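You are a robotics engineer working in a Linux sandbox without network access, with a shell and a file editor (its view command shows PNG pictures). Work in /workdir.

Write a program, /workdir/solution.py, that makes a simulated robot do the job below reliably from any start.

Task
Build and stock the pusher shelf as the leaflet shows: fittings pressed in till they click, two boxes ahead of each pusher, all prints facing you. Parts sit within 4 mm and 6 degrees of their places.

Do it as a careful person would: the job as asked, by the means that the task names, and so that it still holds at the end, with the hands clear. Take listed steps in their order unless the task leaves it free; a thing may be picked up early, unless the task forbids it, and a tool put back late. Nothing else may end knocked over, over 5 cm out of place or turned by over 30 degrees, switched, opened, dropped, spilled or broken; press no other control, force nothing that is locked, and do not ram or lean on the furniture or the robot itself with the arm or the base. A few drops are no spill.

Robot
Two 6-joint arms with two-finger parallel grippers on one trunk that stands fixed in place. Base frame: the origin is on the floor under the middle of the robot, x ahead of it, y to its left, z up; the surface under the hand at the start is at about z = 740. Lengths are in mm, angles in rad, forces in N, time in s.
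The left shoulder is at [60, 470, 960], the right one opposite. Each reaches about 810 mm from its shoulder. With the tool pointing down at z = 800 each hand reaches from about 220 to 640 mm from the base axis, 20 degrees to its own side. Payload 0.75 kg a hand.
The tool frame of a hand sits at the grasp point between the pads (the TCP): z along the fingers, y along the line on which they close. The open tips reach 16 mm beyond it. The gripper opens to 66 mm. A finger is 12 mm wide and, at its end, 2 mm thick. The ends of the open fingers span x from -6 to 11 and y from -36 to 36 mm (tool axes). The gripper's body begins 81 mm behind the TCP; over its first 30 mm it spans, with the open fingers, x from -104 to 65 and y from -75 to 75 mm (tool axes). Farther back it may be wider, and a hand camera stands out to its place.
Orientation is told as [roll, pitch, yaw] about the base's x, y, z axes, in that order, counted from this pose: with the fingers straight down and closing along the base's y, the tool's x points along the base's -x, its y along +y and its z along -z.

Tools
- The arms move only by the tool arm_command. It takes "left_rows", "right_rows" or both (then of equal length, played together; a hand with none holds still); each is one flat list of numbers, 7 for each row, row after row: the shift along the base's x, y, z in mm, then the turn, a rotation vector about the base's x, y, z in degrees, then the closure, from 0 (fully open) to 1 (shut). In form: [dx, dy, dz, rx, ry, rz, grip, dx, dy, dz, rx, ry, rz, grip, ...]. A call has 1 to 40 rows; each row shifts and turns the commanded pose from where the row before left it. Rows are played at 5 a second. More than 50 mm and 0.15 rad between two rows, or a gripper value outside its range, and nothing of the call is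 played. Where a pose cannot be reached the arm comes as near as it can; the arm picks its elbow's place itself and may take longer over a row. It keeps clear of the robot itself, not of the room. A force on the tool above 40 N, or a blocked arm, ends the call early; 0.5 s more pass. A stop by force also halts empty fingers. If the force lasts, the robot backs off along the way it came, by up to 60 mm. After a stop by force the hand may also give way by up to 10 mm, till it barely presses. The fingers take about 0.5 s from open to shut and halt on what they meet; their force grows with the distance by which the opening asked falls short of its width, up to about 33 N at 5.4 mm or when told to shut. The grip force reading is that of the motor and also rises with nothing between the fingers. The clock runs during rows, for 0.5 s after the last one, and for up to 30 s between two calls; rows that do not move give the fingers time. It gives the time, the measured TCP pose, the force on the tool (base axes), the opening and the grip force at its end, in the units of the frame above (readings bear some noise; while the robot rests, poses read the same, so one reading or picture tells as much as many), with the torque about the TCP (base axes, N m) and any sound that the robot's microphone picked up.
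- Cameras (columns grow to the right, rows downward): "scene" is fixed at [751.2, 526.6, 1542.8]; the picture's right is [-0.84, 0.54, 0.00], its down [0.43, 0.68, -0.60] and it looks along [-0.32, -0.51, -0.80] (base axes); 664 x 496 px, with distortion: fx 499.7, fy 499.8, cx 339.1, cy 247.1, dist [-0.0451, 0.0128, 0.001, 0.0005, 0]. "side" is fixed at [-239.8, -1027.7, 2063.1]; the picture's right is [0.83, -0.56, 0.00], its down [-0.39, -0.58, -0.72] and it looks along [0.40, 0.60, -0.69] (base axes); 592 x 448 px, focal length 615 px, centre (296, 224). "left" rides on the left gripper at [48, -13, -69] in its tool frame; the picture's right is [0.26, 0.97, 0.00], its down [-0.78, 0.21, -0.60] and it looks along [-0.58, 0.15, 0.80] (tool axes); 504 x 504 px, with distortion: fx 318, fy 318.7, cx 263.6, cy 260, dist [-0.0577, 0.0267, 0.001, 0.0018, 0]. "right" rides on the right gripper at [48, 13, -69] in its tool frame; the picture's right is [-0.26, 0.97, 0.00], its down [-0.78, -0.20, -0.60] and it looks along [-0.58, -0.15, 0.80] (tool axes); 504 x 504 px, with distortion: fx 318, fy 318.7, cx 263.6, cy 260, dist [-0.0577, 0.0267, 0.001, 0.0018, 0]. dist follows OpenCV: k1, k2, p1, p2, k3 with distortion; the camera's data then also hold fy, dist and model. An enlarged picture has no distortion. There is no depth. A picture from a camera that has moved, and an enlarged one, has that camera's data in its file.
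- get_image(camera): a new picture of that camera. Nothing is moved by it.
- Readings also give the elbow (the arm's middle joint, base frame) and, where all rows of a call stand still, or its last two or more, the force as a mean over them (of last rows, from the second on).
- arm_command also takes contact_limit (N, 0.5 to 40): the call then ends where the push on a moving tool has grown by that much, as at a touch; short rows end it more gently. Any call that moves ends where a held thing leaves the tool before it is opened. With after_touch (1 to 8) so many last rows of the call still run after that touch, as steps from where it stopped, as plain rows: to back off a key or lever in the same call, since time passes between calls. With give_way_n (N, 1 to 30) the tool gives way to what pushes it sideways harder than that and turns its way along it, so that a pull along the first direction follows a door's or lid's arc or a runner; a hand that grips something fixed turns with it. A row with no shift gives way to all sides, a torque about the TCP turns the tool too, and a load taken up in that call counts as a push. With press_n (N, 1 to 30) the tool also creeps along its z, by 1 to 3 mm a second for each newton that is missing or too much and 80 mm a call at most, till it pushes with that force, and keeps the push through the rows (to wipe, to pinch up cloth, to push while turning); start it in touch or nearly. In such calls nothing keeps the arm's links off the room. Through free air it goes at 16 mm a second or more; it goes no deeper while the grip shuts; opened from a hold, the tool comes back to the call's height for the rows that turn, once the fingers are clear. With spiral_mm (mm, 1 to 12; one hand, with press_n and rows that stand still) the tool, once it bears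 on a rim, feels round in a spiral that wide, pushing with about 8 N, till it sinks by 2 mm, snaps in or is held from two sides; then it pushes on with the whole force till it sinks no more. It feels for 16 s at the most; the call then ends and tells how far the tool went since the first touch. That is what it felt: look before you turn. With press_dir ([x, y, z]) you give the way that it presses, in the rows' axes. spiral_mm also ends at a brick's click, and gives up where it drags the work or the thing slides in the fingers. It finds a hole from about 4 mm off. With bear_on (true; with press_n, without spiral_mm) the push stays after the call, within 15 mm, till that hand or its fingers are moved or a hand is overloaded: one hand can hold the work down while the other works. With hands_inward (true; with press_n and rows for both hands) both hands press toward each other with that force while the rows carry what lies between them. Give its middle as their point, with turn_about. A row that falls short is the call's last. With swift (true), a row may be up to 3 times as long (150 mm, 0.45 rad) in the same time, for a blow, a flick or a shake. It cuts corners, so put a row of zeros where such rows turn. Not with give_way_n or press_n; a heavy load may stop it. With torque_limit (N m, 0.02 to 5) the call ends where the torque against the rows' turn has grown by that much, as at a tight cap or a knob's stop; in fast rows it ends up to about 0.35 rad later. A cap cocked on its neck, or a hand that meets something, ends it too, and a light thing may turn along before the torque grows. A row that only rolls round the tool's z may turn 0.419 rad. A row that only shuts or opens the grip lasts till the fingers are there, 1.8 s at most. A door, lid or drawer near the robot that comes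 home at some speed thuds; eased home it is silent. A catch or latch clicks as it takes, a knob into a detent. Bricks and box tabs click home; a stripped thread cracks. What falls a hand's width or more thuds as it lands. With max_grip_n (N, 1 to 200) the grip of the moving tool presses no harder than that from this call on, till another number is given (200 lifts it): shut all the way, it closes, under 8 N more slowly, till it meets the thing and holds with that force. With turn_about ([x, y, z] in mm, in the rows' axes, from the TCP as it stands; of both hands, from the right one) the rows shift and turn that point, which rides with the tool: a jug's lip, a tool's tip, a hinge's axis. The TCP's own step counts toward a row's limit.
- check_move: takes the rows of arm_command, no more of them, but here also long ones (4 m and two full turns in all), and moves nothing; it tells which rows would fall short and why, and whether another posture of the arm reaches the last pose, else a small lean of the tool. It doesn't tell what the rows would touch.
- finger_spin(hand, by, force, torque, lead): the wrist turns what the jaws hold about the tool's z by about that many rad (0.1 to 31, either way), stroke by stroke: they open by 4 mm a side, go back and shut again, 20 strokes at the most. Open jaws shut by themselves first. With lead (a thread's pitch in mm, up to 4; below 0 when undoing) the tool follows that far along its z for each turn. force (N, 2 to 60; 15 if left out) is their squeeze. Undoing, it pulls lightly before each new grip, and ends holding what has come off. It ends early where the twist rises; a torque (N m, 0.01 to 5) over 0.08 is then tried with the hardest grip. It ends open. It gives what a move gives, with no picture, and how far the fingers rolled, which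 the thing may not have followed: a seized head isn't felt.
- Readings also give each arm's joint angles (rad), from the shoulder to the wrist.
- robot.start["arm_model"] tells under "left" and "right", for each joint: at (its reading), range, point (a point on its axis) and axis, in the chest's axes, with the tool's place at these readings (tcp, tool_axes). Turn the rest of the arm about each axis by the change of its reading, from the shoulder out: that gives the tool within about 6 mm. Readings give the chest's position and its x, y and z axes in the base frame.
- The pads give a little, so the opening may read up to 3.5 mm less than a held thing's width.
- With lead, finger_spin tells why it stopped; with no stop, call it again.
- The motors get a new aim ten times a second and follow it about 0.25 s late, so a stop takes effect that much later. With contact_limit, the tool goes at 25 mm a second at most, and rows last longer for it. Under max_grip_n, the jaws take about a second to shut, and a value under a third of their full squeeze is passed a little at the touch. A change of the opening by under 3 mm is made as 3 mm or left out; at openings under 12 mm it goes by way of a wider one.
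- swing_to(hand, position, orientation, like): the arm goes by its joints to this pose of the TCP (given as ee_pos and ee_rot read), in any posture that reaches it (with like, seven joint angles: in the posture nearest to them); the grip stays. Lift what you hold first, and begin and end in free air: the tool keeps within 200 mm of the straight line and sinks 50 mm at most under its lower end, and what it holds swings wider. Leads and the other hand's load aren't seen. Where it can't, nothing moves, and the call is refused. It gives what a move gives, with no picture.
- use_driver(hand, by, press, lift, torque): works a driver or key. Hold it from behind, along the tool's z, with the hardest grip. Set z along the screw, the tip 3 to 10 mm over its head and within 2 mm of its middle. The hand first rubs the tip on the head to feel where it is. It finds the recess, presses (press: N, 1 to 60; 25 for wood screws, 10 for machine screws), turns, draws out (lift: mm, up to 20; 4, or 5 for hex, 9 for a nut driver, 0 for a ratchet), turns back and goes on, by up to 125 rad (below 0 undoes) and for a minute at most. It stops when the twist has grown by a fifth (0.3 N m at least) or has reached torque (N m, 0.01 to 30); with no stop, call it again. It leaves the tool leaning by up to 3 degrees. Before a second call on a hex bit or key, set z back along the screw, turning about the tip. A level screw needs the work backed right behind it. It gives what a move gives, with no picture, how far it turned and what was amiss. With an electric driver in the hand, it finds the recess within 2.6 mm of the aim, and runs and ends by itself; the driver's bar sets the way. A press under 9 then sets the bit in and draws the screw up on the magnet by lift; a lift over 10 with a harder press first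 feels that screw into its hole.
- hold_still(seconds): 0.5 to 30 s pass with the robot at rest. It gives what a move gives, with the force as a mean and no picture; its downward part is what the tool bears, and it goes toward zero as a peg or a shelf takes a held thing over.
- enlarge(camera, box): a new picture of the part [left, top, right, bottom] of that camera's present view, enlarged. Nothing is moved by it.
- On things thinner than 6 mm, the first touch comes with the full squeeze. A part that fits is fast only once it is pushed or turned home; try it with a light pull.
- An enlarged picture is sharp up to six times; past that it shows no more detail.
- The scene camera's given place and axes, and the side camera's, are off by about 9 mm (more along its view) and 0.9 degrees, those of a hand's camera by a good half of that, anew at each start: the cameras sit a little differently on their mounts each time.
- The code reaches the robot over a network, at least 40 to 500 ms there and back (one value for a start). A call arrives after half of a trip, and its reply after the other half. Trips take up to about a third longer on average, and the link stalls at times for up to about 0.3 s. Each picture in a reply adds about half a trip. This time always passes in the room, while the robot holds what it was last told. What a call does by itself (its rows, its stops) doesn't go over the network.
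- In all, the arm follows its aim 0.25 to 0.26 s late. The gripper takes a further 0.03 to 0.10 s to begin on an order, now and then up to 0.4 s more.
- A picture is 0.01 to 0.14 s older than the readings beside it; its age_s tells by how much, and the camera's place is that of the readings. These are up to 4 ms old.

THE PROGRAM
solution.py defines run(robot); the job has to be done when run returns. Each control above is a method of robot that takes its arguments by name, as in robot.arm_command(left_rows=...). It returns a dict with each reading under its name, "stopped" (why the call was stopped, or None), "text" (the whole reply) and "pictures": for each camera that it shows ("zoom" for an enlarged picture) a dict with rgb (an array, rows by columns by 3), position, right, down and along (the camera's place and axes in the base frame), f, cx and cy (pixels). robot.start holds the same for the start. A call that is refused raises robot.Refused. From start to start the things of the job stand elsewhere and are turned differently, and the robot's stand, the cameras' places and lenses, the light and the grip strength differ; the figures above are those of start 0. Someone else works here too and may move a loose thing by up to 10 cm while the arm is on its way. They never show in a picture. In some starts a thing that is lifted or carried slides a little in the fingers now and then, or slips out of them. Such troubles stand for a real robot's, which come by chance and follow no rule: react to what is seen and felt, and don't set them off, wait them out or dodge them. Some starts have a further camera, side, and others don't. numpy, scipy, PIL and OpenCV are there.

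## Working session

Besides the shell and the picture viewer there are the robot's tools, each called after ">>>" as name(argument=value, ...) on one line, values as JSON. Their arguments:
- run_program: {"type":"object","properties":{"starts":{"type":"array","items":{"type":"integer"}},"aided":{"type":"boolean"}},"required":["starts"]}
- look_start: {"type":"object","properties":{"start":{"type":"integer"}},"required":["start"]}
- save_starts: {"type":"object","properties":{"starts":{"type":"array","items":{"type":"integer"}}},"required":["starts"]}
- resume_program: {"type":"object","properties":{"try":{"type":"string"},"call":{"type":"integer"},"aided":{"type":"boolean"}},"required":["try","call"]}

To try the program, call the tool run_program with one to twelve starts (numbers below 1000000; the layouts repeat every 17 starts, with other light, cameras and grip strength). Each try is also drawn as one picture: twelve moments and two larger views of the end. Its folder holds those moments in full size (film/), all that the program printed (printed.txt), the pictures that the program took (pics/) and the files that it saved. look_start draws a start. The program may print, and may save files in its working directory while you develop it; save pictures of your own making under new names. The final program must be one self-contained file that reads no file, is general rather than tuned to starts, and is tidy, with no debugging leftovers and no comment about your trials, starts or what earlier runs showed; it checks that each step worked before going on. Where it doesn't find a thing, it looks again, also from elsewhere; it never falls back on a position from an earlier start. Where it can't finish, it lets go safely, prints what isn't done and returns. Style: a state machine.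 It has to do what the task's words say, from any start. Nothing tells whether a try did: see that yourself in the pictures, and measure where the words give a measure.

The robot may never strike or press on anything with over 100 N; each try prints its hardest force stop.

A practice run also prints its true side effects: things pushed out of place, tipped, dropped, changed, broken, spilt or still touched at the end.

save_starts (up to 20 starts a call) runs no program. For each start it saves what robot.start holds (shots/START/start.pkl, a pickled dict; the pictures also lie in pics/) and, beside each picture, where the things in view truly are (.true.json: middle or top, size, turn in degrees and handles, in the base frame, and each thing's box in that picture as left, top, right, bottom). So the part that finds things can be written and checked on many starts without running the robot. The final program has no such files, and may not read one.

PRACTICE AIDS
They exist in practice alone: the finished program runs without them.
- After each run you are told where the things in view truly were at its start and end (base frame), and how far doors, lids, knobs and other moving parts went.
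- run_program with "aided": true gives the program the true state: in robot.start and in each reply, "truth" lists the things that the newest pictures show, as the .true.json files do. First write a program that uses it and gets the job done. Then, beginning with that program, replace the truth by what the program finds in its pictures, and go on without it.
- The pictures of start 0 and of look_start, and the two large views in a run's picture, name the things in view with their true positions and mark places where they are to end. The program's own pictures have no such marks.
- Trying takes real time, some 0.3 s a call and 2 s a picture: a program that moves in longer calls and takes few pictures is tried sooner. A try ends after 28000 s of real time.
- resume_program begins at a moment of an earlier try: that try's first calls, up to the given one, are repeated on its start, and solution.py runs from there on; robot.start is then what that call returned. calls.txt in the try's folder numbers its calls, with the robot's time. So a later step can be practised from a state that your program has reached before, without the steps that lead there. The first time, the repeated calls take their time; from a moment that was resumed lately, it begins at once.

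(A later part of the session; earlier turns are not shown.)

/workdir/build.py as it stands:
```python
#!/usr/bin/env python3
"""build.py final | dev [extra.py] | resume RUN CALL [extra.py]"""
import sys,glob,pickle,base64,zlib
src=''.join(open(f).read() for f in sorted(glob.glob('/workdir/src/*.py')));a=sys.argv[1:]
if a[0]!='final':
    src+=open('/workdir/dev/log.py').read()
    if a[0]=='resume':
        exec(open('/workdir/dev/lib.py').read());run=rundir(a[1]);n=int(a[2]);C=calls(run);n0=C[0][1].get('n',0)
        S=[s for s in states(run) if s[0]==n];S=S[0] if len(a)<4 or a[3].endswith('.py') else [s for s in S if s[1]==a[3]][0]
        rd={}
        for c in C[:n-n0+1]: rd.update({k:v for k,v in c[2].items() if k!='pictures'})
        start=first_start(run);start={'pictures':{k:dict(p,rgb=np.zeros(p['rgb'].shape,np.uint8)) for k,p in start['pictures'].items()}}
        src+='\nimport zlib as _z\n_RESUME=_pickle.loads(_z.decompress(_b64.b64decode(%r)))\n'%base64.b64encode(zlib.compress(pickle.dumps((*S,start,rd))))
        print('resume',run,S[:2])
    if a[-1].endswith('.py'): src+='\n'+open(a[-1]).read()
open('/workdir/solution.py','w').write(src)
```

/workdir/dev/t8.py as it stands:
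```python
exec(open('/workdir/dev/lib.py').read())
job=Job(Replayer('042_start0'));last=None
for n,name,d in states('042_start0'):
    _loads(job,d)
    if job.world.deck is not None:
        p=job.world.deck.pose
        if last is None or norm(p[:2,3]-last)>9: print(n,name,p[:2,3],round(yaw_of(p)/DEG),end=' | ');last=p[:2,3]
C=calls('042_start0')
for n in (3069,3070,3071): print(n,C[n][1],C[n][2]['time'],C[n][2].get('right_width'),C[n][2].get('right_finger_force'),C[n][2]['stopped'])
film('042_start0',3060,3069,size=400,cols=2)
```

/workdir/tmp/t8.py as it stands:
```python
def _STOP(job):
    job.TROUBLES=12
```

```bash
cd /workdir; sed -n 40,170p src/a_geometry.py; sed -n 1,150p src/b_shapes.py
```

```text
    pose = np.zeros(np.shape(angle) + (4, 4)) + np.eye(4)
    i, j = (axis + 1) % 3, (axis + 2) % 3
    pose[..., i, i] = pose[..., j, j] = np.cos(angle)
    pose[..., j, i], pose[..., i, j] = np.sin(angle), -np.sin(angle)
    return pose


def make_pose(rotation, position):
    pose = shift(*np.moveaxis(np.asarray(position, float), -1, 0))
    pose[..., :3, :3] = rotation
    return pose


def on_table(x, y, yaw):
    return shift(x, y, TABLE) @ turn(Z, yaw)


def yaw_of(pose):
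    return np.arctan2(pose[..., Y, X], pose[..., X, X])


def flattened(pose):
    return on_table(*pose[:2, 3], yaw_of(pose))


def wrap(angle):
    return (angle + np.pi) % (2 * np.pi) - np.pi


def invert(pose):
    rotation = np.swapaxes(pose[..., :3, :3], -1, -2)
    return make_pose(rotation, -(rotation @ pose[..., :3, 3:])[..., 0])


def apply(pose, points):
    """Points, given in a frame, as seen from outside it: one pose and many points, or the reverse."""
    points = np.asarray(points, float)
    if pose.ndim == 2:
        return points @ pose[:3, :3].T + pose[:3, 3]
    return (pose[..., :3, :3] @ points[..., None])[..., 0] + pose[..., :3, 3]


def twist(motion):
    """The pose for a shift and a rotation vector."""
    motion = np.array(motion, float)
    return make_pose(Rotation.from_rotvec(motion[..., 3:]).as_matrix(), motion[..., :3])


def difference(start, end):
    """The shift and the rotation vector, in outer axes, that lead from one pose to another."""
    rotation = end[..., :3, :3] @ np.swapaxes(start[..., :3, :3], -1, -2)
    return np.concatenate([end[..., :3, 3] - start[..., :3, 3], Rotation.from_matrix(rotation).as_rotvec()], -1)


def between(start, end, count):
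    """Poses on the straight way from start to end, both included."""
    steps = np.linspace(0, 1, count + 1)[:, None] * difference(start, end)
    return make_pose(Rotation.from_rotvec(steps[:, 3:]).as_matrix() @ start[:3, :3], start[:3, 3] + steps[:, :3])


def norm(vectors):
    return np.linalg.norm(vectors, axis=-1)


def unit(vectors):
    return vectors / np.maximum(norm(vectors)[..., None], 1e-9)


# -------------------------------------------------------------------------------------------- kinematics

SIGN = {"left": 1.0, "right": -1.0}
SHOULDER = {"left": np.array([60.0, 470.0, 960.0]), "right": np.array([60.0, -470.0, 960.0])}
UPPER_ARM, ELBOW_OFFSET, FOREARM, HAND_LENGTH = 300.0, 59.55, 300.0, 199.7
JOINT_LOW = np.array([-2.0, -1.7, 0.58, -2.9, 0.25, -2.93])
JOINT_HIGH = np.array([2.6, 1.15, 2.95, 2.9, 2.08, 2.93])
TOOL_DOWN = turn(Y, np.pi)
TIP = np.array([3.4, 0.0, 16.0])
FULL_OPENING = 66.0


def link_poses(side, joints):
    """Poses of the upper arm, the forearm, the wrist and the tool."""
    q, mirror = np.moveaxis(joints, -1, 0), -SIGN[side]
    upper = shift(*SHOULDER[side]) @ turn(Z, mirror * q[0]) @ turn(Y, q[1])
    fore = upper @ shift(ELBOW_OFFSET, 0, UPPER_ARM) @ turn(Y, q[2])
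    wrist = fore @ shift(z=FOREARM) @ turn(Z, mirror * q[3]) @ turn(Y, q[4])
    return upper, fore, wrist, wrist @ turn(Z, mirror * q[5]) @ shift(z=HAND_LENGTH)


def tool_pose(side, joints):
    return link_poses(side, joints)[3]


def solve_joints(side, tool):
    """Joint angles for a tool pose, elbow up; an arm that is too short comes out stretched."""
    mirror = -SIGN[side]
    wrist = tool[..., :3, 3] - tool[..., :3, Z] * HAND_LENGTH - SHOULDER[side]
    upper, slant = np.hypot(UPPER_ARM, ELBOW_OFFSET), np.arctan2(ELBOW_OFFSET, UPPER_ARM)
    bend = np.arccos(np.clip((norm(wrist) ** 2 - upper ** 2 - FOREARM ** 2) / (2 * upper * FOREARM), -1, 1))
    waist = np.arctan2(wrist[..., Y], wrist[..., X])
    lift = (np.arctan2(norm(wrist[..., :2]), wrist[..., Z]) - slant
            - np.arctan2(FOREARM * np.sin(bend), upper + FOREARM * np.cos(bend)))
    rest = turn(Y, -lift - bend - slant) @ turn(Z, -waist) @ tool
    return np.stack([mirror * waist, lift, bend + slant, mirror * np.arctan2(rest[..., Y, Z], rest[..., X, Z]),
                     np.arccos(np.clip(rest[..., Z, Z], -1, 1)),
                     mirror * np.arctan2(rest[..., Z, Y], -rest[..., Z, X])], -1)


def joint_room(joints):
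    """How far the joint nearest to an end of its working range is from it; below zero when beyond."""
    return np.minimum(joints - JOINT_LOW, JOINT_HIGH - joints).min(-1)


def raised(side, tool, height):
    """A tool pose lifted, and drawn toward the shoulder as far as the arm's length demands."""
    wrist = apply(tool, (0, 0, -HAND_LENGTH)) + (0, 0, height) - SHOULDER[side]
    excess = np.maximum(norm(wrist[..., :2]) - np.sqrt(590.0 ** 2 - wrist[..., Z] ** 2), 0)
    return shift(*np.moveaxis(-excess[..., None] * unit(wrist[..., :2]), -1, 0), height) @ tool


def jacobian(side, joints, point):
    """How each joint shifts a point of the tool frame and turns the tool."""
    poses = tool_pose(side, joints + np.vstack([np.zeros(6), 1e-5 * np.eye(6)])) @ shift(*point)
    return difference(poses[0], poses[1:]).T / 1e-5


# ------------------------------------------------------------------------------------------------ blocks

class Blocks:
    """Rectangular blocks: the poses of their middles, their half sizes and their looks."""

    def __init__(self, poses, halves, looks):
        self.poses, self.halves, self.looks = poses, halves, looks

    def __add__(self, other):
        return Blocks(np.concatenate([self.poses, other.poses], -3), np.concatenate([self.halves, other.halves]),
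                      np.concatenate([self.looks, other.looks]))

    def __getitem__(self, chosen):
        return Blocks(self.poses[..., chosen, :, :], self.halves[chosen], self.looks[chosen])

    def at(self, pose):
        return Blocks(pose[..., None, :, :] @ self.poses, self.halves, self.looks)

    def grown(self, margin):
        return Blocks(self.poses, self.halves + margin, self.looks)

    def corners(self):
        signs = np.array(list(itertools.product((-1, 1), repeat=3)))
        return apply(self.poses[:, None], signs * self.halves[:, None])

    def gap(self, others, limit):
        """For each pose in the stack, the least distance to the other blocks (at most the limit)."""
        stack = self.poses.shape[:-3]
        mine = self.poses.reshape((int(np.prod(stack)),) + self.poses.shape[-3:])
        reach, span = (abs(poses[..., :3, :3]) @ halves[..., None] for poses, halves in
                       ((mine, self.halves), (others.poses, others.halves)))
        near = True
        for axis in (X, Y, Z):
            near = near & (abs(mine[..., axis, 3:] - others.poses[:, axis, 3]) < reach[..., axis, :] + span[:, axis, 0] + limit)
        case, i, j = np.nonzero(near)
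        relative = invert(mine[case, i]) @ others.poses[j]
        axes = np.swapaxes(relative[:, :3, :3], 1, 2)
        crossed = np.cross(np.eye(3)[:, None], axes[:, None]).reshape(-1, 9, 3)
        tests = np.concatenate([np.broadcast_to(np.eye(3), axes.shape), axes, unit(crossed)], 1)
        apart = (abs(tests @ relative[:, :3, 3:]) - abs(tests) @ self.halves[i, :, None]
                 - abs(tests @ relative[:, :3, :3]) @ others.halves[j, :, None])[..., 0]
        gaps = np.full(len(mine), float(limit))
        np.minimum.at(gaps, case, np.where(norm(tests) > 0.5, apart, -np.inf).max(1))
        return gaps.reshape(stack)

    def trace(self, eye, rays):
        """For each ray from the eye, the distance to the first opaque block and the colour seen."""
        rotations = self.poses[:, :3, :3]
        origins = ((eye - self.poses[:, :3, 3])[:, None] @ rotations)
        slopes = 1 / (rays @ rotations + 1e-12)
        middle, half = -origins * slopes, self.halves[:, None] * abs(slopes)
        entries = middle - half
        depths = entries.max(-1)
        depths[(depths > (middle + half).min(-1)) | (depths < 0)] = 1e5
        opacity = self.looks[:, 3:]
        block, ray = np.where(opacity == 1, depths, 2e5).argmin(0), np.arange(len(rays))
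        face = entries[block, ray].argmax(-1)
        normals = -rotations[block, :, face] * np.sign(slopes[block, ray, face])[:, None]
        colours = self.looks[block, :3] * (0.68 + normals @ [0.02, 0.01, 0.32])[:, None]
        for clear in np.flatnonzero(opacity < 1):
            colours += (depths[clear] < depths[block, ray])[:, None] * opacity[clear] * (self.looks[clear, :3] - colours)
        return depths[block, ray], colours


def blocks(look, *extents):
    """Blocks of one look (red, green and blue beside the table's grey, and opacity) from x, y and z ranges."""
    ranges = np.array(extents, float).reshape(-1, 3, 2)
    return Blocks(make_pose(np.eye(3), ranges.mean(-1)), np.diff(ranges)[..., 0] / 2, np.tile(look, (len(ranges), 1)))


def join(parts):
    return sum(parts, NOTHING)


BLACK, GREY, WHITE = (0.31, 0.29, 0.27, 1), (1.1, 1.08, 1.08, 1), (1.4, 1.38, 1.36, 1)
CLEAR, CREAM, WOOD, YELLOW = (0.62, 0.74, 0.73, 0.3), (1.27, 1.2, 1.12, 1), (1.32, 1.07, 0.77, 1), (1.5, 1.3, 0.3, 1)
BOX_LOOKS = {"teal": (0.5, 1.03, 1.01, 1), "purple": (0.9, 0.63, 1.11, 1), "orange": (1.5, 0.92, 0.5, 1)}
NOTHING = blocks(BLACK)
TABLE_TOP = blocks((0.93, 0.93, 0.93, 1), (0, 2000, -2000, 2000, TABLE - 100, TABLE))
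ROBOT_PLATE = blocks(BLACK, (-200, 190, -800, 800, TABLE, 840))


# ------------------------------------------------------------------------------------------------- robot

FINGER = join([blocks(BLACK, (-1.4 - 0.36 * end, 8.2 + 0.28 * end, *sorted((0, side * (2 + 0.36 * start))),
                              -end / np.cos(slant), -start / np.cos(slant))).at(shift(y=1 - side, z=TIP[Z]) @ turn(X, slant))
               for start, end in ((0, 10), (10, 26), (26, 48)) for side, slant in ((1, 4 * DEG), (-1, 25 * DEG))])
FINGER += blocks(BLACK, (-23, 30, 4, 25, -80, -32))
HAND = blocks(BLACK, (-24, 34, -75, 75, -112, -79), (42, 74, -40, 40, -100, -55), (-108, -20, -32, 32, -150, -95),
              (-36, 50, -48, 48, -215, -100))
LIMBS = (blocks(BLACK, (-35, 80, -35, 35, 0, 335)), blocks(BLACK, (-32, 32, -40, 40, -35, 320)))


def fingers(opening):
    """Both fingers in the tool frame."""
    finger = FINGER.at(shift(y=max(opening, 0) / 2))
    return finger + finger.at(np.diag([1.0, -1.0, 1.0, 1.0]))


def arm_blocks(side, joints, opening):
    upper, fore, _, tool = link_poses(side, joints)
    return (fingers(opening) + HAND).at(tool) + LIMBS[0].at(upper) + LIMBS[1].at(fore)


# ------------------------------------------------------------------------------------------------ things

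TRACK_X, DIVIDER_X = (-70.2, -14.1, 42.0), (-98.2, -42.1, 14.0, 70.0)
DECK_TOP, POCKET_FLOOR, POCKET_Y = 16.0, 11.0, 8.1


def deck_blocks():
    edges = sorted([x + side * 15.65 for x in TRACK_X for side in (-1, 1)]
                   + [x + side * 7.55 for x in DIVIDER_X for side in (-1, 1)] + [-114, 114])
    ribs = [(left, right, -62.8, 79, 11, 16) for left, right in zip(edges[::2], edges[1::2])]
    return blocks(BLACK, *ribs, (-114, 114, -88.5, 88.5, 0, 5), (-114, 114, -66.9, 88.5, 5, 11),
                  (-114, 114, 79, 88.5, 11, 16), (-114, 114, -66.9, -62.8, 11, 16),
                  (-105, 77, -78.8, -71.5, 5, 16), (-114, 114, -88.5, -82.6, 5, 16), (-114, -105, -82.6, -66.9, 5, 16),
                  (77, 90.5, -82.6, -66.9, 5, 16), (105.5, 114, -82.6, -66.9, 5, 16),
                  (90.5, 105.5, -82.6, -79.8, 5, 16), (90.5, 105.5, -69.2, -66.9, 5, 16))


class Shape:
    """What a kind of thing looks like, what room it takes and how it can lie on the table."""

    def __init__(self, parts, hue, tips=(), hull=None, slides=None):
        self.parts, self.hue, self.hull = parts, hue, hull or parts
        self.rests = [self.grounded(tip) for tip in (np.eye(4), *tips)]
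        axes, signs = np.eye(3), np.array(list(itertools.product((-1, 1), repeat=2)))
        self.length = axes[parts.halves[0].argmax()]
        self.slides = np.array([(0, 0, 0), *(slides or (-13 * self.length, 13 * self.length))])
        across = np.array([a * axes[(k + 1) % 3] + b * axes[(k + 2) % 3] for k in range(3) for a, b in signs])
        along = np.repeat(axes, 4, 0)
        self.ends = [apply(parts.poses[:, None], (across + side * along) * parts.halves[:, None]).reshape(-1, 3)
                     for side in (-1, 1)]

    def grounded(self, tip):
        """The shape tipped, with its middle over the origin and its lowest point on the table."""
        corners = self.hull.at(tip).corners().reshape(-1, 3)
        middle = (corners.min(0) + corners.max(0)) / 2 * (not np.allclose(tip, np.eye(4)))
        return shift(-middle[X], -middle[Y], -corners[:, Z].min()) @ tip

    def pieces(self, length):
        """The edges of the blocks, cut into pieces of about this length."""
        start, end = self.ends
        counts = np.round(norm(end - start) / length + 0.1).astype(int)
        edge = np.repeat(np.arange(len(counts)), counts)
        index = np.arange(len(edge)) - (np.cumsum(counts) - counts)[edge]
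        step = (end - start)[edge] / counts[edge, None]
```

```bash
cd /workdir; sed -n 1,300p src/c_vision.py
```

```text
# ------------------------------------------------------------------------------------------------ vision

def sample(image, pixels):
    """An image's values at a grid of pixels."""
    return cv2.remap(image, pixels.astype(np.float32), None, cv2.INTER_LINEAR, borderMode=cv2.BORDER_REPLICATE).astype(np.float32)


class View:
    """A picture of a hand camera, with the camera's pose and the pixels that the fingers leave free."""

    FINGER_HULLS = ([(x, y, 16) for x in (-2, 8.5) for y in (0, 2)] + [(x, y, -32) for x in (-19, 18) for y in (3.5, 23)],
                    [(x, y, z) for x, z in ((18, -30), (-19, -32), (25, -38), (27, -48), (-22, -50)) for y in (4, 25)])

    def __init__(self, picture, arm):
        self.side, self.joints = arm.side, arm.joints - arm.offsets
        self.pose = arm.tool @ arm.mount
        self.image = np.ascontiguousarray(picture["rgb"], np.uint8)
        self.focal = np.array([picture["f"], picture.get("fy", picture["f"])])
        self.centre = np.array([picture["cx"], picture["cy"]])
        self.distortion = picture.get("dist")
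        hidden = np.zeros(self.image.shape[:2], np.uint8)
        for side, hull in itertools.product((1, -1), self.FINGER_HULLS):
            corners = apply(invert(arm.mount), (np.array(hull) + [0, arm.width / 2, 0]) * [1, side, 1])
            pixels = corners[:, :2] / np.maximum(corners[:, 2:], 6) * self.focal + self.centre
            cv2.fillConvexPoly(hidden, cv2.convexHull(pixels.astype(np.int32)), 1)
        self.free = np.pad(1 - cv2.dilate(hidden, np.ones((5, 5), np.uint8))[1:-1, 1:-1], 1)
        self.others = NOTHING

    def without(self, things):
        """The same view with the pixels of these things blanked out."""
        view = copy.copy(self)
        view.free = self.free.copy()
        for corners in (corners for thing in things for corners in thing.hull.grown(1.5).corners()):
            if apply(invert(self.pose), corners)[:, Z].min() > 20:
                cv2.fillConvexPoly(view.free, cv2.convexHull(self.project(corners).astype(np.int32)), 0)
        return view

    def pixels(self, points):
        """Where points of the camera's frame appear."""
        flat = points[..., :2] / np.maximum(points[..., 2:], 1.0)
        if self.distortion is not None:
            k1, k2, p1, p2 = self.distortion[:4]
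            x, y = flat[..., :1], flat[..., 1:]
            r = np.minimum(x * x + y * y, 2.0)
            flat = flat * (1 + k1 * r + k2 * r * r) + np.concatenate(
                [2 * p1 * x * y + p2 * (r + 2 * x * x), p1 * (r + 2 * y * y) + 2 * p2 * x * y], -1)
        return flat * self.focal + self.centre

    def project(self, points):
        return self.pixels(apply(invert(self.pose), points))

    def rays(self, pixels):
        """The directions in which pixels look."""
        points = np.column_stack([(pixels - self.centre) / self.focal, np.ones(len(pixels))])
        points[:, :2] += (pixels - self.pixels(points)) / self.focal
        return unit(points @ self.pose[:3, :3].T)

    def shows(self, points):
        pixels = np.round(self.project(points)).astype(int)
        inside = np.clip(pixels, 3, np.array(self.free.shape[::-1]) - 4)
        ahead = (points - self.pose[:3, 3]) @ self.pose[:3, Z] > 20
        return ahead & (inside == pixels).all(-1) & (self.free[inside[..., 1], inside[..., 0]] > 0)

    def colours(self, points):
        """The colours at a grid of points."""
        return sample(self.image, self.project(points))

    def edges_near(self, start, end, step, reach):
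        """For each piece of an outline: its normal, and the offsets and strengths of the best edges along it."""
        normal = unit((end - start)[:, ::-1] * [1, -1])
        offsets = np.arange(-int(reach) - 4, int(reach) + 5)
        along = start[:, None] + np.linspace(0.05, 0.95, 7)[:, None] * (end - start)[:, None]
        grid = (along[:, :, None] + offsets[:, None] * normal[:, None, None]).reshape(len(start), -1, 2)
        profile, free = (sample(image, grid).reshape(len(start), 7, len(offsets), -1) for image in (self.image, self.free))
        profile = profile.mean(1)
        slope = gaussian_filter1d(profile, 1.0, axis=1, order=1) / (profile.mean(2, keepdims=True) + 20)
        tint = step - step.mean(1, keepdims=True)
        signed = np.maximum(*((slope * way[:, None]).sum(-1) for way in (unit(step), unit(tint) * (norm(tint) > 0.2)[:, None]))).clip(0)
        strength = np.where(norm(step)[:, None] > 0.24, signed, norm(slope)) / np.sqrt(3)
        before, here, after = strength[:, 3:-5], strength[:, 4:-4], strength[:, 5:-3]
        clear = free.min(1)[..., 0] > 0
        peaks = np.where((here > before) & (here >= after) & clear[:, 2:-6] & clear[:, 6:-2], here, 0)
        best = np.arange(len(start))[:, None], np.argsort(-peaks, 1)[:, :4]
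        between_pixels = 0.5 * (before - after) / np.minimum(before - 2 * here + after, -1e-9)
        return normal, offsets[4:-4][best[1]] + between_pixels[best].clip(-0.5, 0.5), peaks[best]


Match = namedtuple("Match", "support extent")


def best_change(values, slopes, offsets, belief, blur, weights, reach, starts):
    """The change of the values that lays most pieces on edges, sought from several random starts.

    Each piece moves along its normal by its slopes; the edges near it lie at the offsets.
    """
    unity = np.eye(len(values))
    scatter = np.linalg.inv(unity + slopes.T @ slopes * (2 * len(values) / len(slopes) / reach ** 2))
    changes = np.random.default_rng(0).multivariate_normal(0 * values, scatter, starts) * (np.arange(starts) > 1)[:, None]
    for widths in np.geomspace(reach / np.resize([2, 7, 4], starts), reach / 7, 7):
        errors, sigma = offsets - (changes @ slopes.T)[..., None], np.maximum(widths[:, None], blur)
        shares = belief * np.exp(-0.5 * (errors / sigma[..., None]) ** 2)
        totals = shares.sum(-1) + 0.1
        merits = np.log(totals) @ weights - ((values + changes) ** 2).sum(1)
        pull = 0.5 * weights / totals / sigma ** 2
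        information = (slopes.T * (pull * (totals - 0.1))[:, None]) @ slopes + unity
        changes += np.linalg.solve(information, ((pull * (shares * errors).sum(-1)) @ slopes - values - changes)[..., None])[..., 0]
    return changes[merits.argmax()]


def fit(views, things, place, spread, reaches, around=(), faint=0.015, initial=0.0, thorough=False):
    """Fits the outlines of things to the edges in the views.

    place(values) sets the poses of things and views; spread tells how far from zero each value may be.
    A thorough fit tries many starts, and asks of an edge that it be about as strong as expected.
    The match gives, for each view and thing, the share of the outline that lies on edges, and its extent.
    """
    spread = np.array(spread, float)
    values = initial / spread
    for reach in reaches:
        place(values * spread)
        scene = join([thing.parts for thing in (*things, *around)]) + TABLE_TOP
        pairs = [(i, j, *thing.outline(view, scene + view.others)) for i, view in enumerate(views)
                 for j, thing in enumerate(things)]
        pairs = [pair for pair in pairs if len(pair[2])]
        support, extent = np.zeros((2, len(views), len(things)))
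        if not pairs:
            return Match(support, extent)

        middles = [(start + end) / 2 for _, _, start, end, _ in pairs]

        def seen_at(trial):
            place(trial * spread)
            cameras = [invert(view.pose) for view in views]
            return [apply(cameras[i] @ things[j].pose, points) for (i, j, *_), points in zip(pairs, middles)]

        nudged = [seen_at(values + 1e-3 * nudge) for nudge in np.eye(len(values))]
        found = []
        for k, ((i, j, start, end, step), points) in enumerate(zip(pairs, seen_at(values))):
            normal, offsets, strengths = views[i].edges_near(*views[i].project(apply(things[j].pose, [start, end])), step, reach)
            moved = views[i].pixels(np.array([trial[k] for trial in nudged])) - views[i].pixels(points)
            blur = np.hypot(0.6, 0.3 * views[i].focal[0] / points[:, Z])
            found.append(((moved * normal).sum(-1).T / 1e-3, offsets, strengths, blur, norm(step), np.full(len(step), i * len(things) + j)))
        slopes, offsets, strengths, blur, contrast, owner = map(np.concatenate, zip(*found))
        weights = np.minimum(0.25 + contrast, 1)
        belief, strict = (strengths ** 2 / (strengths ** 2 + least ** 2) for least in (faint, np.maximum(faint, 0.12 * contrast[:, None])))
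        change = best_change(values, slopes, offsets, strict if thorough else belief, blur, weights, reach, 48 if thorough else 1)
        values += change
    place(values * spread)
    errors = offsets - (slopes @ change)[:, None]
    on_edge = (belief * np.exp(-0.5 * (errors / (1.5 * blur[:, None])) ** 2)).max(1)
    np.add.at(support.ravel(), owner, weights * on_edge)
    np.add.at(extent.ravel(), owner, weights)
    return Match(support, extent)


def share(match, index=0):
    """How much of a thing's outline lies on edges; a short outline counts for less."""
    return match.support[:, index].sum() / (match.extent[:, index].sum() + 3)


def hues(image):
    """For each name of a colour, where the picture has it."""
    brightness = image.max(-1)
    greys = (image.min(-1) > 0.8 * brightness) & (brightness > 70) & (brightness < 250)
    grey = np.median(image[greys], 0) if greys.sum() > 500 else np.full(3, 180.0)
    hue, saturation, value = cv2.split(cv2.cvtColor((image / grey).astype(np.float32), cv2.COLOR_RGB2HSV))
    lit, warm = value > 0.3, (hue > 5) & (hue < 50)
    return {"dark": (value < 0.5) & (saturation < 0.3), "pale": (value > 0.5) & (saturation < 0.22),
            "wood": lit & warm & (hue > 22) & (saturation > 0.2) & (saturation < 0.62),
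            "yellow": lit & (hue > 42) & (hue < 70) & (saturation > 0.5),
            "orange": lit & warm & (hue < 34) & (saturation > 0.52),
            "teal": lit & (hue > 155) & (hue < 205) & (saturation > 0.3),
            "purple": lit & (hue > 245) & (hue < 305) & (saturation > 0.28)}


class Chart:
    """Views laid flat over a part of the table, at any height, to search them for shapes."""

    CELL, STOREY = 2.5, 4.5
    Eye = namedtuple("Eye", "pose focal shows")

    def __init__(self, views, low, high):
        self.views, self.layers = views, {}
        self.x, self.y = np.meshgrid(*(np.arange(a, b, self.CELL) for a, b in zip(low, high)))

    @staticmethod
    def edges(colours):
        """The edges in a picture, each as twice its angle in a complex number."""
        flat = np.log(colours + 20)
        flat -= cv2.GaussianBlur(flat, (0, 0), 2)
        slope = cv2.Sobel(flat, -1, 1, 0, scale=1 / 8) + 1j * cv2.Sobel(flat, -1, 0, 1, scale=1 / 8)
        power = (abs(slope) ** 2).sum(-1)
        return (slope ** 2).sum(-1) / (power + cv2.GaussianBlur(power, (0, 0), 1.5) + 0.02 ** 2)

    def layer(self, level, hue=None):
        """The mean over the views, at the height of a storey, of the edges or of where a hue is."""
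        if (level, hue) not in self.layers:
            points = np.dstack([self.x, self.y, np.full_like(self.x, TABLE + level * self.STOREY)])
            sums, total = 0, 0.1
            for view in self.views:
                rays = points - view.pose[:3, 3]
                weight = view.shows(points) * abs(rays[..., Z]) * 300.0 ** 2 / norm(rays) ** 3
                values = sample(hues(view.image)[hue].astype(np.float32), view.project(points)) if hue else self.edges(view.colours(points))
                sums, total = sums + weight * values, total + weight
            self.layers[level, hue] = (sums / total).astype(np.float32 if hue else np.complex64)
        return self.layers[level, hue]

    def stencil(self, thing):
        """The level edges of a thing that show from above: their middles, directions and weights."""
        found = []
        for x, y in itertools.product((-140, 140), repeat=2):
            eye = self.Eye(shift(x, y, TABLE + 400), [900.0], lambda points: np.ones(len(points), bool))
            start, end, step = thing.outline(eye, thing.parts + TABLE_TOP)
            start, end = apply(thing.pose, start), apply(thing.pose, end)
            level = abs(unit(end - start)[:, Z]) < 0.3
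            found.append(((start + end)[level] / 2, np.where(abs(unit(end - start)[level, Y]) > 0.7, 1, -1),
                          np.minimum(0.25 + norm(step[level]), 1)))
        return map(np.concatenate, zip(*found))

    def search(self, kind, rest, count):
        """The likeliest poses of a kind of thing that lies in a given way."""
        thing = Thing(kind, shift(z=TABLE) @ rest)
        points, signs, weights = self.stencil(thing)
        levels = np.round((points[:, Z] - TABLE) / self.STOREY).astype(int)
        radius = int(norm(points[:, :2]).max() / self.CELL) + 2
        yaws = np.linspace(0, 2 * np.pi, 4 * min(radius, 26), endpoint=False)
        best, best_yaw = np.zeros((2,) + self.x.shape, np.float32)
        for yaw in yaws:
            score = 0
            for level in (level for level in set(levels) if weights[levels == level].sum() > 0.06 * weights.sum()):
                here = levels == level
                cells = np.round(apply(turn(Z, yaw), points[here]) / self.CELL).astype(int) + radius
                kernel = np.zeros((2 * radius + 1,) * 2, np.float32)
                np.add.at(kernel, (cells[:, Y], cells[:, X]), (signs * weights)[here] / weights.sum())
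                aligned = (self.layer(level) * np.complex64(np.exp(-2j * yaw))).real
                score = score + cv2.filter2D(np.ascontiguousarray(aligned), -1, kernel, borderType=cv2.BORDER_CONSTANT)
            best_yaw[score > best] = yaw
            best = np.maximum(best, score)
        height, patch = (0.8 * (points[:, Z].max() - TABLE), radius - 8) if kind in BOX_LOOKS else (9, radius // 3)
        best *= np.clip(2 * cv2.blur(self.layer(round(height / self.STOREY), thing.shape.hue), (patch, patch)), 0, 1)
        rows, columns = np.nonzero((best == cv2.dilate(best, np.ones((7, 7)))) & (best > 0.04))
        return [on_table(self.x[cell], self.y[cell], best_yaw[cell]) @ rest
                for cell in sorted(zip(rows, columns), key=lambda cell: -best[cell])[:count]]


def slid(pose, values):
    """A pose shifted along the table and turned about the upright through its origin."""
    return make_pose(turn(Z, values[2])[:3, :3] @ pose[:3, :3], pose[:3, 3] + [*values[:2], 0])


def settle(views, thing, around=(), reaches=(7, 4, 3)):
    """Slides a thing on the table, or moves a propped one freely, until it fits the views, each of which may be a little off."""
    start, cameras = thing.pose, np.array([view.pose for view in views]).reshape(-1, 4, 4)
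    pivot, length, free = thing.shape.parts.poses[0], thing.shape.length, thing.is_propped
    spread = [*(4 + 4 * length), *(0.06 + 0.1 * length)] if free else [6, 6, 0.12]

    def place(values):
        own, errors = np.split(values, [len(spread)])
        thing.pose = start @ pivot @ twist(own) @ invert(pivot) if free else slid(start, own)
        for view, pose in zip(views, cameras @ shift(*errors.reshape(-1, 3).T)):
            view.pose = pose

    match = fit(views, [thing], place, spread + [0.7] * 3 * len(views), reaches, around)
    for view, pose in zip(views, cameras):
        view.pose = pose
    return match


class FingerEdges:
    """The outline of the fingers near their tips, which shows where the hand's camera sits."""

    parts, pose = NOTHING, np.eye(4)

    def __init__(self, widths):
        self.widths = widths

    def outline(self, view, scene):
        found = []
        for side in (1, -1):
            front, back, outer, front_root, back_root = (
                np.array([[8.2, 0, 16], [-1.4, -0.1, 16], [8.2, 2, 16], [14.1, 14.2, -13], [-14.6, 3.35, -21]])
                + [0, self.widths[view] / 2, 0]) * [1, side, 1]
            for start, end, marks in ((outer, front_root, np.linspace(0.05, 1, 6)), (back_root, back, np.linspace(0, 0.95, 6)),
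                                      (back, front, np.linspace(0.15, 0.85, 4))):
                points = start + marks[:, None] * (end - start)
                found.append((points[:-1], points[1:], np.full((len(marks) - 1, 3), float(side))))
        return [np.concatenate(column) for column in zip(*found)]


def moved_mount(mount, values):
    """A camera's mount shifted, and turned about the fingertips."""
    return shift(*TIP) @ twist(values) @ shift(*-TIP) @ mount


def calibrate_mount(arm, widths):
    """Finds the camera's place on the hand from views of the fingers at several widths."""
    nominal = arm.mount
```

```bash
cd /workdir; sed -n 300,543p src/c_vision.py; python3 -m pyflakes --version 2>/dev/null
```

```text
    def place(values):
        arm.mount = moved_mount(nominal, values)
        for view in widths:
            view.pose, view.free[:] = arm.mount, 1

    return fit(list(widths), [FingerEdges(widths)], place, [4, 4, 4, 0.006, 0.006, 0.006], (50, 30, 20, 10, 6, 3, 3), faint=0.05)


def calibration(arms, views, things, leeway):
    """The unknowns of a calibration: the things, the joints' offsets and what is left of the cameras' error."""
    offsets = np.array([arm.offsets for arm in arms.values()])
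    mounts, starts = [arm.mount for arm in arms.values()], [thing.pose for thing in things]
    owners = np.array([list(arms).index(view.side) for view in views])
    joints = np.array([view.joints for view in views])
    spread = np.concatenate([np.tile(np.array([25, 25, 0.08]) * leeway, len(things)),
                             np.tile([0.03 * leeway] * 6 + [0.2] * 3 + [0.006] * 3, len(arms)),
                             np.tile([0.5] * 3 + [0.002] * 3, len(views))])

    def place(values):
        slides, errors, own = np.split(values, np.cumsum([3 * len(things), 12 * len(arms)]))
        for thing, start, slide in zip(things, starts, slides.reshape(-1, 3)):
            thing.pose = slid(start, slide)
        cameras = np.zeros((len(views), 4, 4))
        for k, (arm, error) in enumerate(zip(arms.values(), errors.reshape(-1, 12))):
            arm.offsets, arm.mount = offsets[k] + error[:6], moved_mount(mounts[k], error[6:])
            cameras[owners == k] = tool_pose(arm.side, joints[owners == k] + arm.offsets) @ arm.mount
        for view, pose in zip(views, cameras @ twist(own.reshape(-1, 6))):
            view.pose = pose

    return place, spread


def sight_deck(views, *hints):
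    """Where the deck seems to be in each view that shows it; the views need not be calibrated.

    All that is dark is made equally dark, so that no groove is taken for the deck's outline.
    """
    sightings = {}
    for view in (view for view in views if hints or view.shows(np.array([[540.0, 0.0, TABLE]]))[0]):
        least, plain = 0.45, copy.copy(view)
        plain.image = np.maximum(view.image, np.uint8(0.45 * np.percentile(view.image, 70)))
        poses = Chart([view], (330, -300), (800, 320)).search("slab", np.eye(4), 2)
        for start in (*hints, *poses, *(pose @ turn(Z, np.pi / 2) for pose in poses)):
            slab = Thing("slab", start)

            def place(values):
                plain.pose = start @ twist(values) @ invert(start) @ view.pose

            match = fit([plain], [slab], place, [25, 25, 20, 0.05, 0.05, 0.05], (30, 20, 12, 8, 5, 3), faint=0.05, thorough=True)
            if share(match) > least and plain.shows(slab.hull.corners()[0, 1::2]).sum() > 2:
                least, sightings[view] = share(match), view.pose @ invert(plain.pose) @ start
    return sightings


def agreed(sightings):
    """The pose on the table that the sightings agree on best, and those near it, turned the same way round."""
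    poses = np.array(list(sightings.values()))
    askew = yaw_of(poses)[:, None] - yaw_of(poses)
    apart = norm(poses[:, None, :2, 3] - poses[:, :2, 3]) + 150 * abs(np.sin(askew))
    middle = apart.sum(1).argmin()
    near = {view: pose @ turn(Z, np.pi * (np.cos(angle) < 0))
            for view, pose, angle, off in zip(sightings, poses, askew[middle], apart[middle]) if off < 130}
    return on_table(*poses[middle, :2, 3], yaw_of(poses[middle])), near


def calibrate_on_deck(arms, start, sightings):
    """Calibrates the joints, given about where the deck is and where it seems to be in several views; gives the deck."""
    slab = Thing("slab", start)
    corners = slab.shape.hull.corners()[0, 1::2]
    seen = {view: view.project(apply(pose, corners)) for view, pose in sightings.items()}
    views = list(seen)
    place, spread = calibration(arms, views, [slab], 1.0)

    def errors(values, scale):
        place(values * spread)
        misses = np.array([(view.project(apply(slab.pose, corners)) - pixels).ravel() / 2 for view, pixels in seen.items()])
        return np.concatenate([values, (misses / np.hypot(1, norm(misses) / scale)[:, None]).ravel()])

    values = np.zeros(len(spread))
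    for scale in (25, 10, 5):
        values = least_squares(errors, values, args=[scale], max_nfev=6).x
    place(values * spread)
    decks = [Thing("deck", slab.pose @ turn(Z, flip)) for flip in (0, np.pi)]
    return max(decks, key=lambda deck: share(settle(views, deck, reaches=(3, 3))))


def best_views(views, thing, count=4):
    """The views that show most of a thing, from nearest."""
    corners = thing.hull.corners().reshape(-1, 3)
    merit = np.array([view.shows(corners).mean() ** 2 / norm(corners.mean(0) - view.pose[:3, 3]) for view in views])
    return [views[i] for i in np.argsort(-merit)[:count] if merit[i] > 0]


def likeness(views, thing):
    """How well the light and dark of a thing, and the green tint of a clear one, agree with the views."""
    sums, tints = np.zeros(3), []
    for view in views:
        corners = view.project(thing.hull.corners().reshape(-1, 3))
        cell = max(1.0, 1.5 * view.focal[0] / norm(thing.pose[:3, 3] - view.pose[:3, 3]))
        low = np.maximum(corners.min(0) - 8 * cell, 0)
        high = np.maximum(np.minimum(corners.max(0) + 8 * cell, view.free.shape[::-1]), low + 2 * cell)
        pixels = np.dstack(np.meshgrid(*(np.arange(a, b, cell) for a, b in zip(low, high))))
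        _, drawn = (thing.parts + TABLE_TOP).trace(view.pose[:3, 3], view.rays(pixels.reshape(-1, 2)))
        seen, free = sample(view.image, pixels), sample(view.free, pixels)
        inside = np.zeros_like(free)
        cv2.fillConvexPoly(inside, cv2.convexHull(((corners - low) / cell).astype(np.int32)), 1)
        inside = cv2.dilate(inside, np.ones((7, 7))) * cv2.erode(free, np.ones((5, 5))) > 0
        drawn, seen = np.log(drawn.reshape(seen.shape)), np.log(seen + 20)
        tinted, greenness = (drawn @ [-2, 1, 1] > 0.03) & (thing.parts.looks[-1, 3] < 1), seen @ [-2, 1, 1]
        if min((inside & tinted).sum(), (inside & ~tinted).sum()) > 100:
            tints.append(np.median(greenness[inside & tinted]) - np.median(greenness[inside & ~tinted]))
        drawn, seen = (np.tanh(8 * (cv2.GaussianBlur(image, (0, 0), 0.8) - cv2.GaussianBlur(image, (0, 0), 3)))[inside]
                       for image in (drawn, seen))
        sums += [(drawn * seen).sum(), (drawn * drawn).sum(), (seen * seen).sum()]
    return sums[0] / np.sqrt((sums[1] + 5) * (sums[2] + 5)) + 8 * np.clip(tints or 0, -0.05, 0.05).mean()


def merit_of(views, thing, around=()):
    """Fits a thing to its best views, and tells how likely it is to be there."""
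    views = best_views(views, thing)
    return share(settle(views, thing, around)) * (0.5 + likeness(views, thing))


def turned_about(thing):
    """The same thing the other way round, with its main block in the same place."""
    pivot = shift(*thing.parts.poses[0, :3, 3])
    return Thing(thing.kind, pivot @ turn(Z, np.pi) @ invert(pivot) @ thing.pose)


def candidates(chart, kind, rests, count):
    """Fitted guesses at where things of a kind lie, each with its merit."""
    things = [Thing(kind, pose) for rest in rests for pose in chart.search(kind, rest, count)]
    if kind not in (*BOX_LOOKS, "stand"):
        things += [turned_about(thing) for thing in things]
    return [(merit_of(chart.views, thing), thing) for thing in things]


def polished(views, thing):
    """The best fit among the poses that a long thing is easily mistaken in."""
    rivals = [Thing(thing.kind, thing.pose @ shift(*(slide * thing.shape.length))) for slide in (0, -10, 10, -22, 22)]
    best = max(rivals, key=lambda rival: merit_of(views, rival))
    return max((best, turned_about(best)), key=lambda rival: merit_of(views, rival))


def unexplained_edges(view, things):
    """The edges in a view, at half its size, less those that the known things account for."""
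    free = view.without([thing for thing in things if thing.kind == "leaflet"]).free
    edges = Chart.edges(cv2.pyrDown(view.image).astype(np.float32)) * cv2.erode(free, np.ones((5, 5)))[::2, ::2]
    scene, known = join([thing.parts for thing in things]) + TABLE_TOP, np.zeros(edges.shape + (2,), np.float32)
    for thing in things:
        for start, end in zip(*view.project(apply(thing.pose, thing.outline(view, scene)[:2])) / 2):
            normal = -complex(*unit(end - start)) ** 2
            cv2.line(known, start.round().astype(int), end.round().astype(int), (normal.real, normal.imag), 3)
    edges *= 1 - (np.exp(1j * np.angle(edges)) * (known @ [1, -1j])).real.clip(0, 1)
    return np.dstack([edges.real, edges.imag]).astype(np.float32)


class Swarm:
    """Finds a thing that has fallen and may lie anyhow: random poses are bred till they lie on unexplained edges."""

    BROOD = 40

    def __init__(self, views, kind, known, random):
        self.views, self.kind, self.shape, self.random = views, kind, SHAPES[kind], random
        self.pivot = self.shape.parts.poses[0]
        self.hull, self.solid = self.shape.hull.at(invert(self.pivot)), join([thing.hull for thing in known])
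        self.corners = self.hull.corners().reshape(-1, 3)
        self.ends = apply(invert(self.pivot), self.shape.pieces(24))
        self.edges = [unexplained_edges(view, known) for view in views]
        self.tints = [cv2.blur(hues(view.image)[self.shape.hue].astype(np.float32), (25, 25)) for view in views]

    def rate(self, poses, blur):
        """How well the outline lies on edges, and the body on its hue, at each pose of the pivot.

        A view counts for less where it shows the thing edge on, as a single line would then pass for all.
        """
        scores = tint = 0
        for view, edges, hue in zip(self.views, self.edges, self.tints):
            field = np.pad(np.tanh((1 + blur) * cv2.GaussianBlur(edges, (0, 0), blur))[1:-1, 1:-1], ((1, 1), (1, 1), (0, 0)))
            local = invert(view.pose) @ poses
            start, end = (view.pixels((points @ local[:, :3, :3].swapaxes(1, 2) + local[:, None, :3, 3]).astype(np.float32)) for points in self.ends)
            middles, ways = (start + end) / 2, (end - start) @ [1, 1j]
            spokes = (middles - middles.mean(1, keepdims=True)) @ [1, 1j]
            breadth = np.sqrt(abs((abs(spokes) ** 2).mean(1) - abs((spokes ** 2).mean(1))))
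            aligned = -(sample(field, middles / 2) @ [1, -1j] * ways ** 2 / (abs(ways) ** 2 + 16)).real
            scores += aligned @ norm(self.ends[1] - self.ends[0]) * breadth / (breadth + 6)
            tint += sample(hue, middles).mean(1) / len(self.views)
        return scores * np.minimum(tint, 0.3 if self.shape.hue == "pale" else 0.45)

    def lifted(self, poses, heights):
        """The poses raised, where need be, till the lowest corner is at these heights over the table."""
        lowest = (poses[:, Z, :3] @ self.corners.T).min(1) + poses[:, Z, 3]
        return shift(z=np.maximum(TABLE + heights - lowest, 0)) @ poses

    def scatter(self, centre, count):
        """Random poses about a place, most of them low and nearly as on the table."""
        random = self.random
        tilts = random.normal(0, (0, 0, 0, 1, 1, 0), (count, 6)) * random.choice([0.05, 0.15, 0.3, 0.8], (count, 1))
        rests = make_pose(random.choice(self.shape.rests, count)[:, :3, :3], np.zeros((count, 3)))
        poses = on_table(*random.normal(centre, 70, (count, 2)).T, random.uniform(0, 2 * np.pi, count)) @ twist(tilts) @ rests
        return self.lifted(poses, random.choice([0, 0, 0, 0, 14, 14, 28, 50, 82], count))

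    def fittest(self, poses, scores, count):
        """The best of the poses that are not deep inside other things, no two of them alike."""
        poses = poses[np.argsort(-scores * np.clip(1.4 + self.hull.at(poses).gap(self.solid, 1) / 10, 0, 1))]
        marks = np.array([apply(pose, self.corners).ravel() for pose in poses])
        return poses[~np.tril(cdist(marks, marks, "chebyshev") < 8, -1).any(1)][:count]

    def search(self, centre, count):
        """The likeliest things near a place."""
        random, length = self.random, self.shape.length
        flips = np.array([np.eye(4)] * 12 + [turn(axis, np.pi) for axis in (X, Y, Z)] + tipped(length.argmax(), 90, -90))
        batches = (self.scatter(centre, 20000) for _ in range(8))
        poses = np.concatenate([batch[np.argsort(-self.rate(batch, 2.5))[:100]] for batch in batches])
        for blur in np.geomspace(2.5, 0.7, 12):
            parents = np.repeat(poses, self.BROOD, 0)
            steps = random.normal(0, (*(2 + 6 * length), *(0.03 + 0.15 * length)), (len(parents), 6)) * random.uniform(0, blur, (len(parents), 1))
            brood = self.lifted(parents @ twist(steps) @ random.choice(flips, len(parents)), -2)
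            brood[::self.BROOD] = poses
            scores = self.rate(brood, blur).reshape(len(poses), -1)
            poses = self.fittest(brood[np.arange(0, len(brood), self.BROOD) + scores.argmax(1)], scores.max(1), int(110 * blur ** 2))
        return [Thing(self.kind, pose @ invert(self.pivot)) for pose in poses[:count]]


def read_prints(views, box, around):
    """Turns the pose of a box so that the jar is upright on its front; tells how sure that is."""
    x, z = np.meshgrid(np.arange(-21, 22, 2.0), np.arange(3, 80, 2.0))
    prints = {-1: (abs(x) < 12) & (z > 35) & (z < 64), 1: (abs(x) < 15) & (z > 6) & (z < 34)}
    scene = join([thing.parts for thing in (box, *around)])
    poses = [box.pose @ shift(z=41) @ flip @ shift(z=-41) for flip in (np.eye(4), *(turn(k, np.pi) for k in (X, Y, Z)))]
    scores = 0.25 * np.array([pose[Z, Z] > 0.9 for pose in poses])
    for view, (k, pose), face in itertools.product(views, enumerate(poses), prints):
        points = apply(pose, np.dstack([x, np.full_like(x, 14.0 * face), z]))
        rays = (points - view.pose[:3, 3]).reshape(-1, 3)
        facing = -face * unit(rays.mean(0)) @ pose[:3, Y]
        if facing > 0.15:
            seen = view.shows(points).ravel() & ((scene + view.others).trace(view.pose[:3, 3], unit(rays))[0] > norm(rays) - 2)
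            if seen.mean() > 0.6:
                whiteness = view.colours(points).min(-1).ravel()[seen]
                agreement = np.nan_to_num(np.corrcoef(whiteness, prints[face].ravel()[seen])[0, 1])
                scores[k] += agreement * seen.mean() ** 2 * min(1.0, 700 * facing / norm(rays.mean(0)))
    box.pose = poses[scores.argmax()]
    return scores.max() - np.sort(scores)[-2]
```

```bash
cd /workdir; ./build.py dev tmp/t8.py; rm -rf tmp/src_056; cp -r src tmp/src_056; df -h /workdir | tail -1
```

```text
/dev/vda        252G   19G   63G  24% /
```

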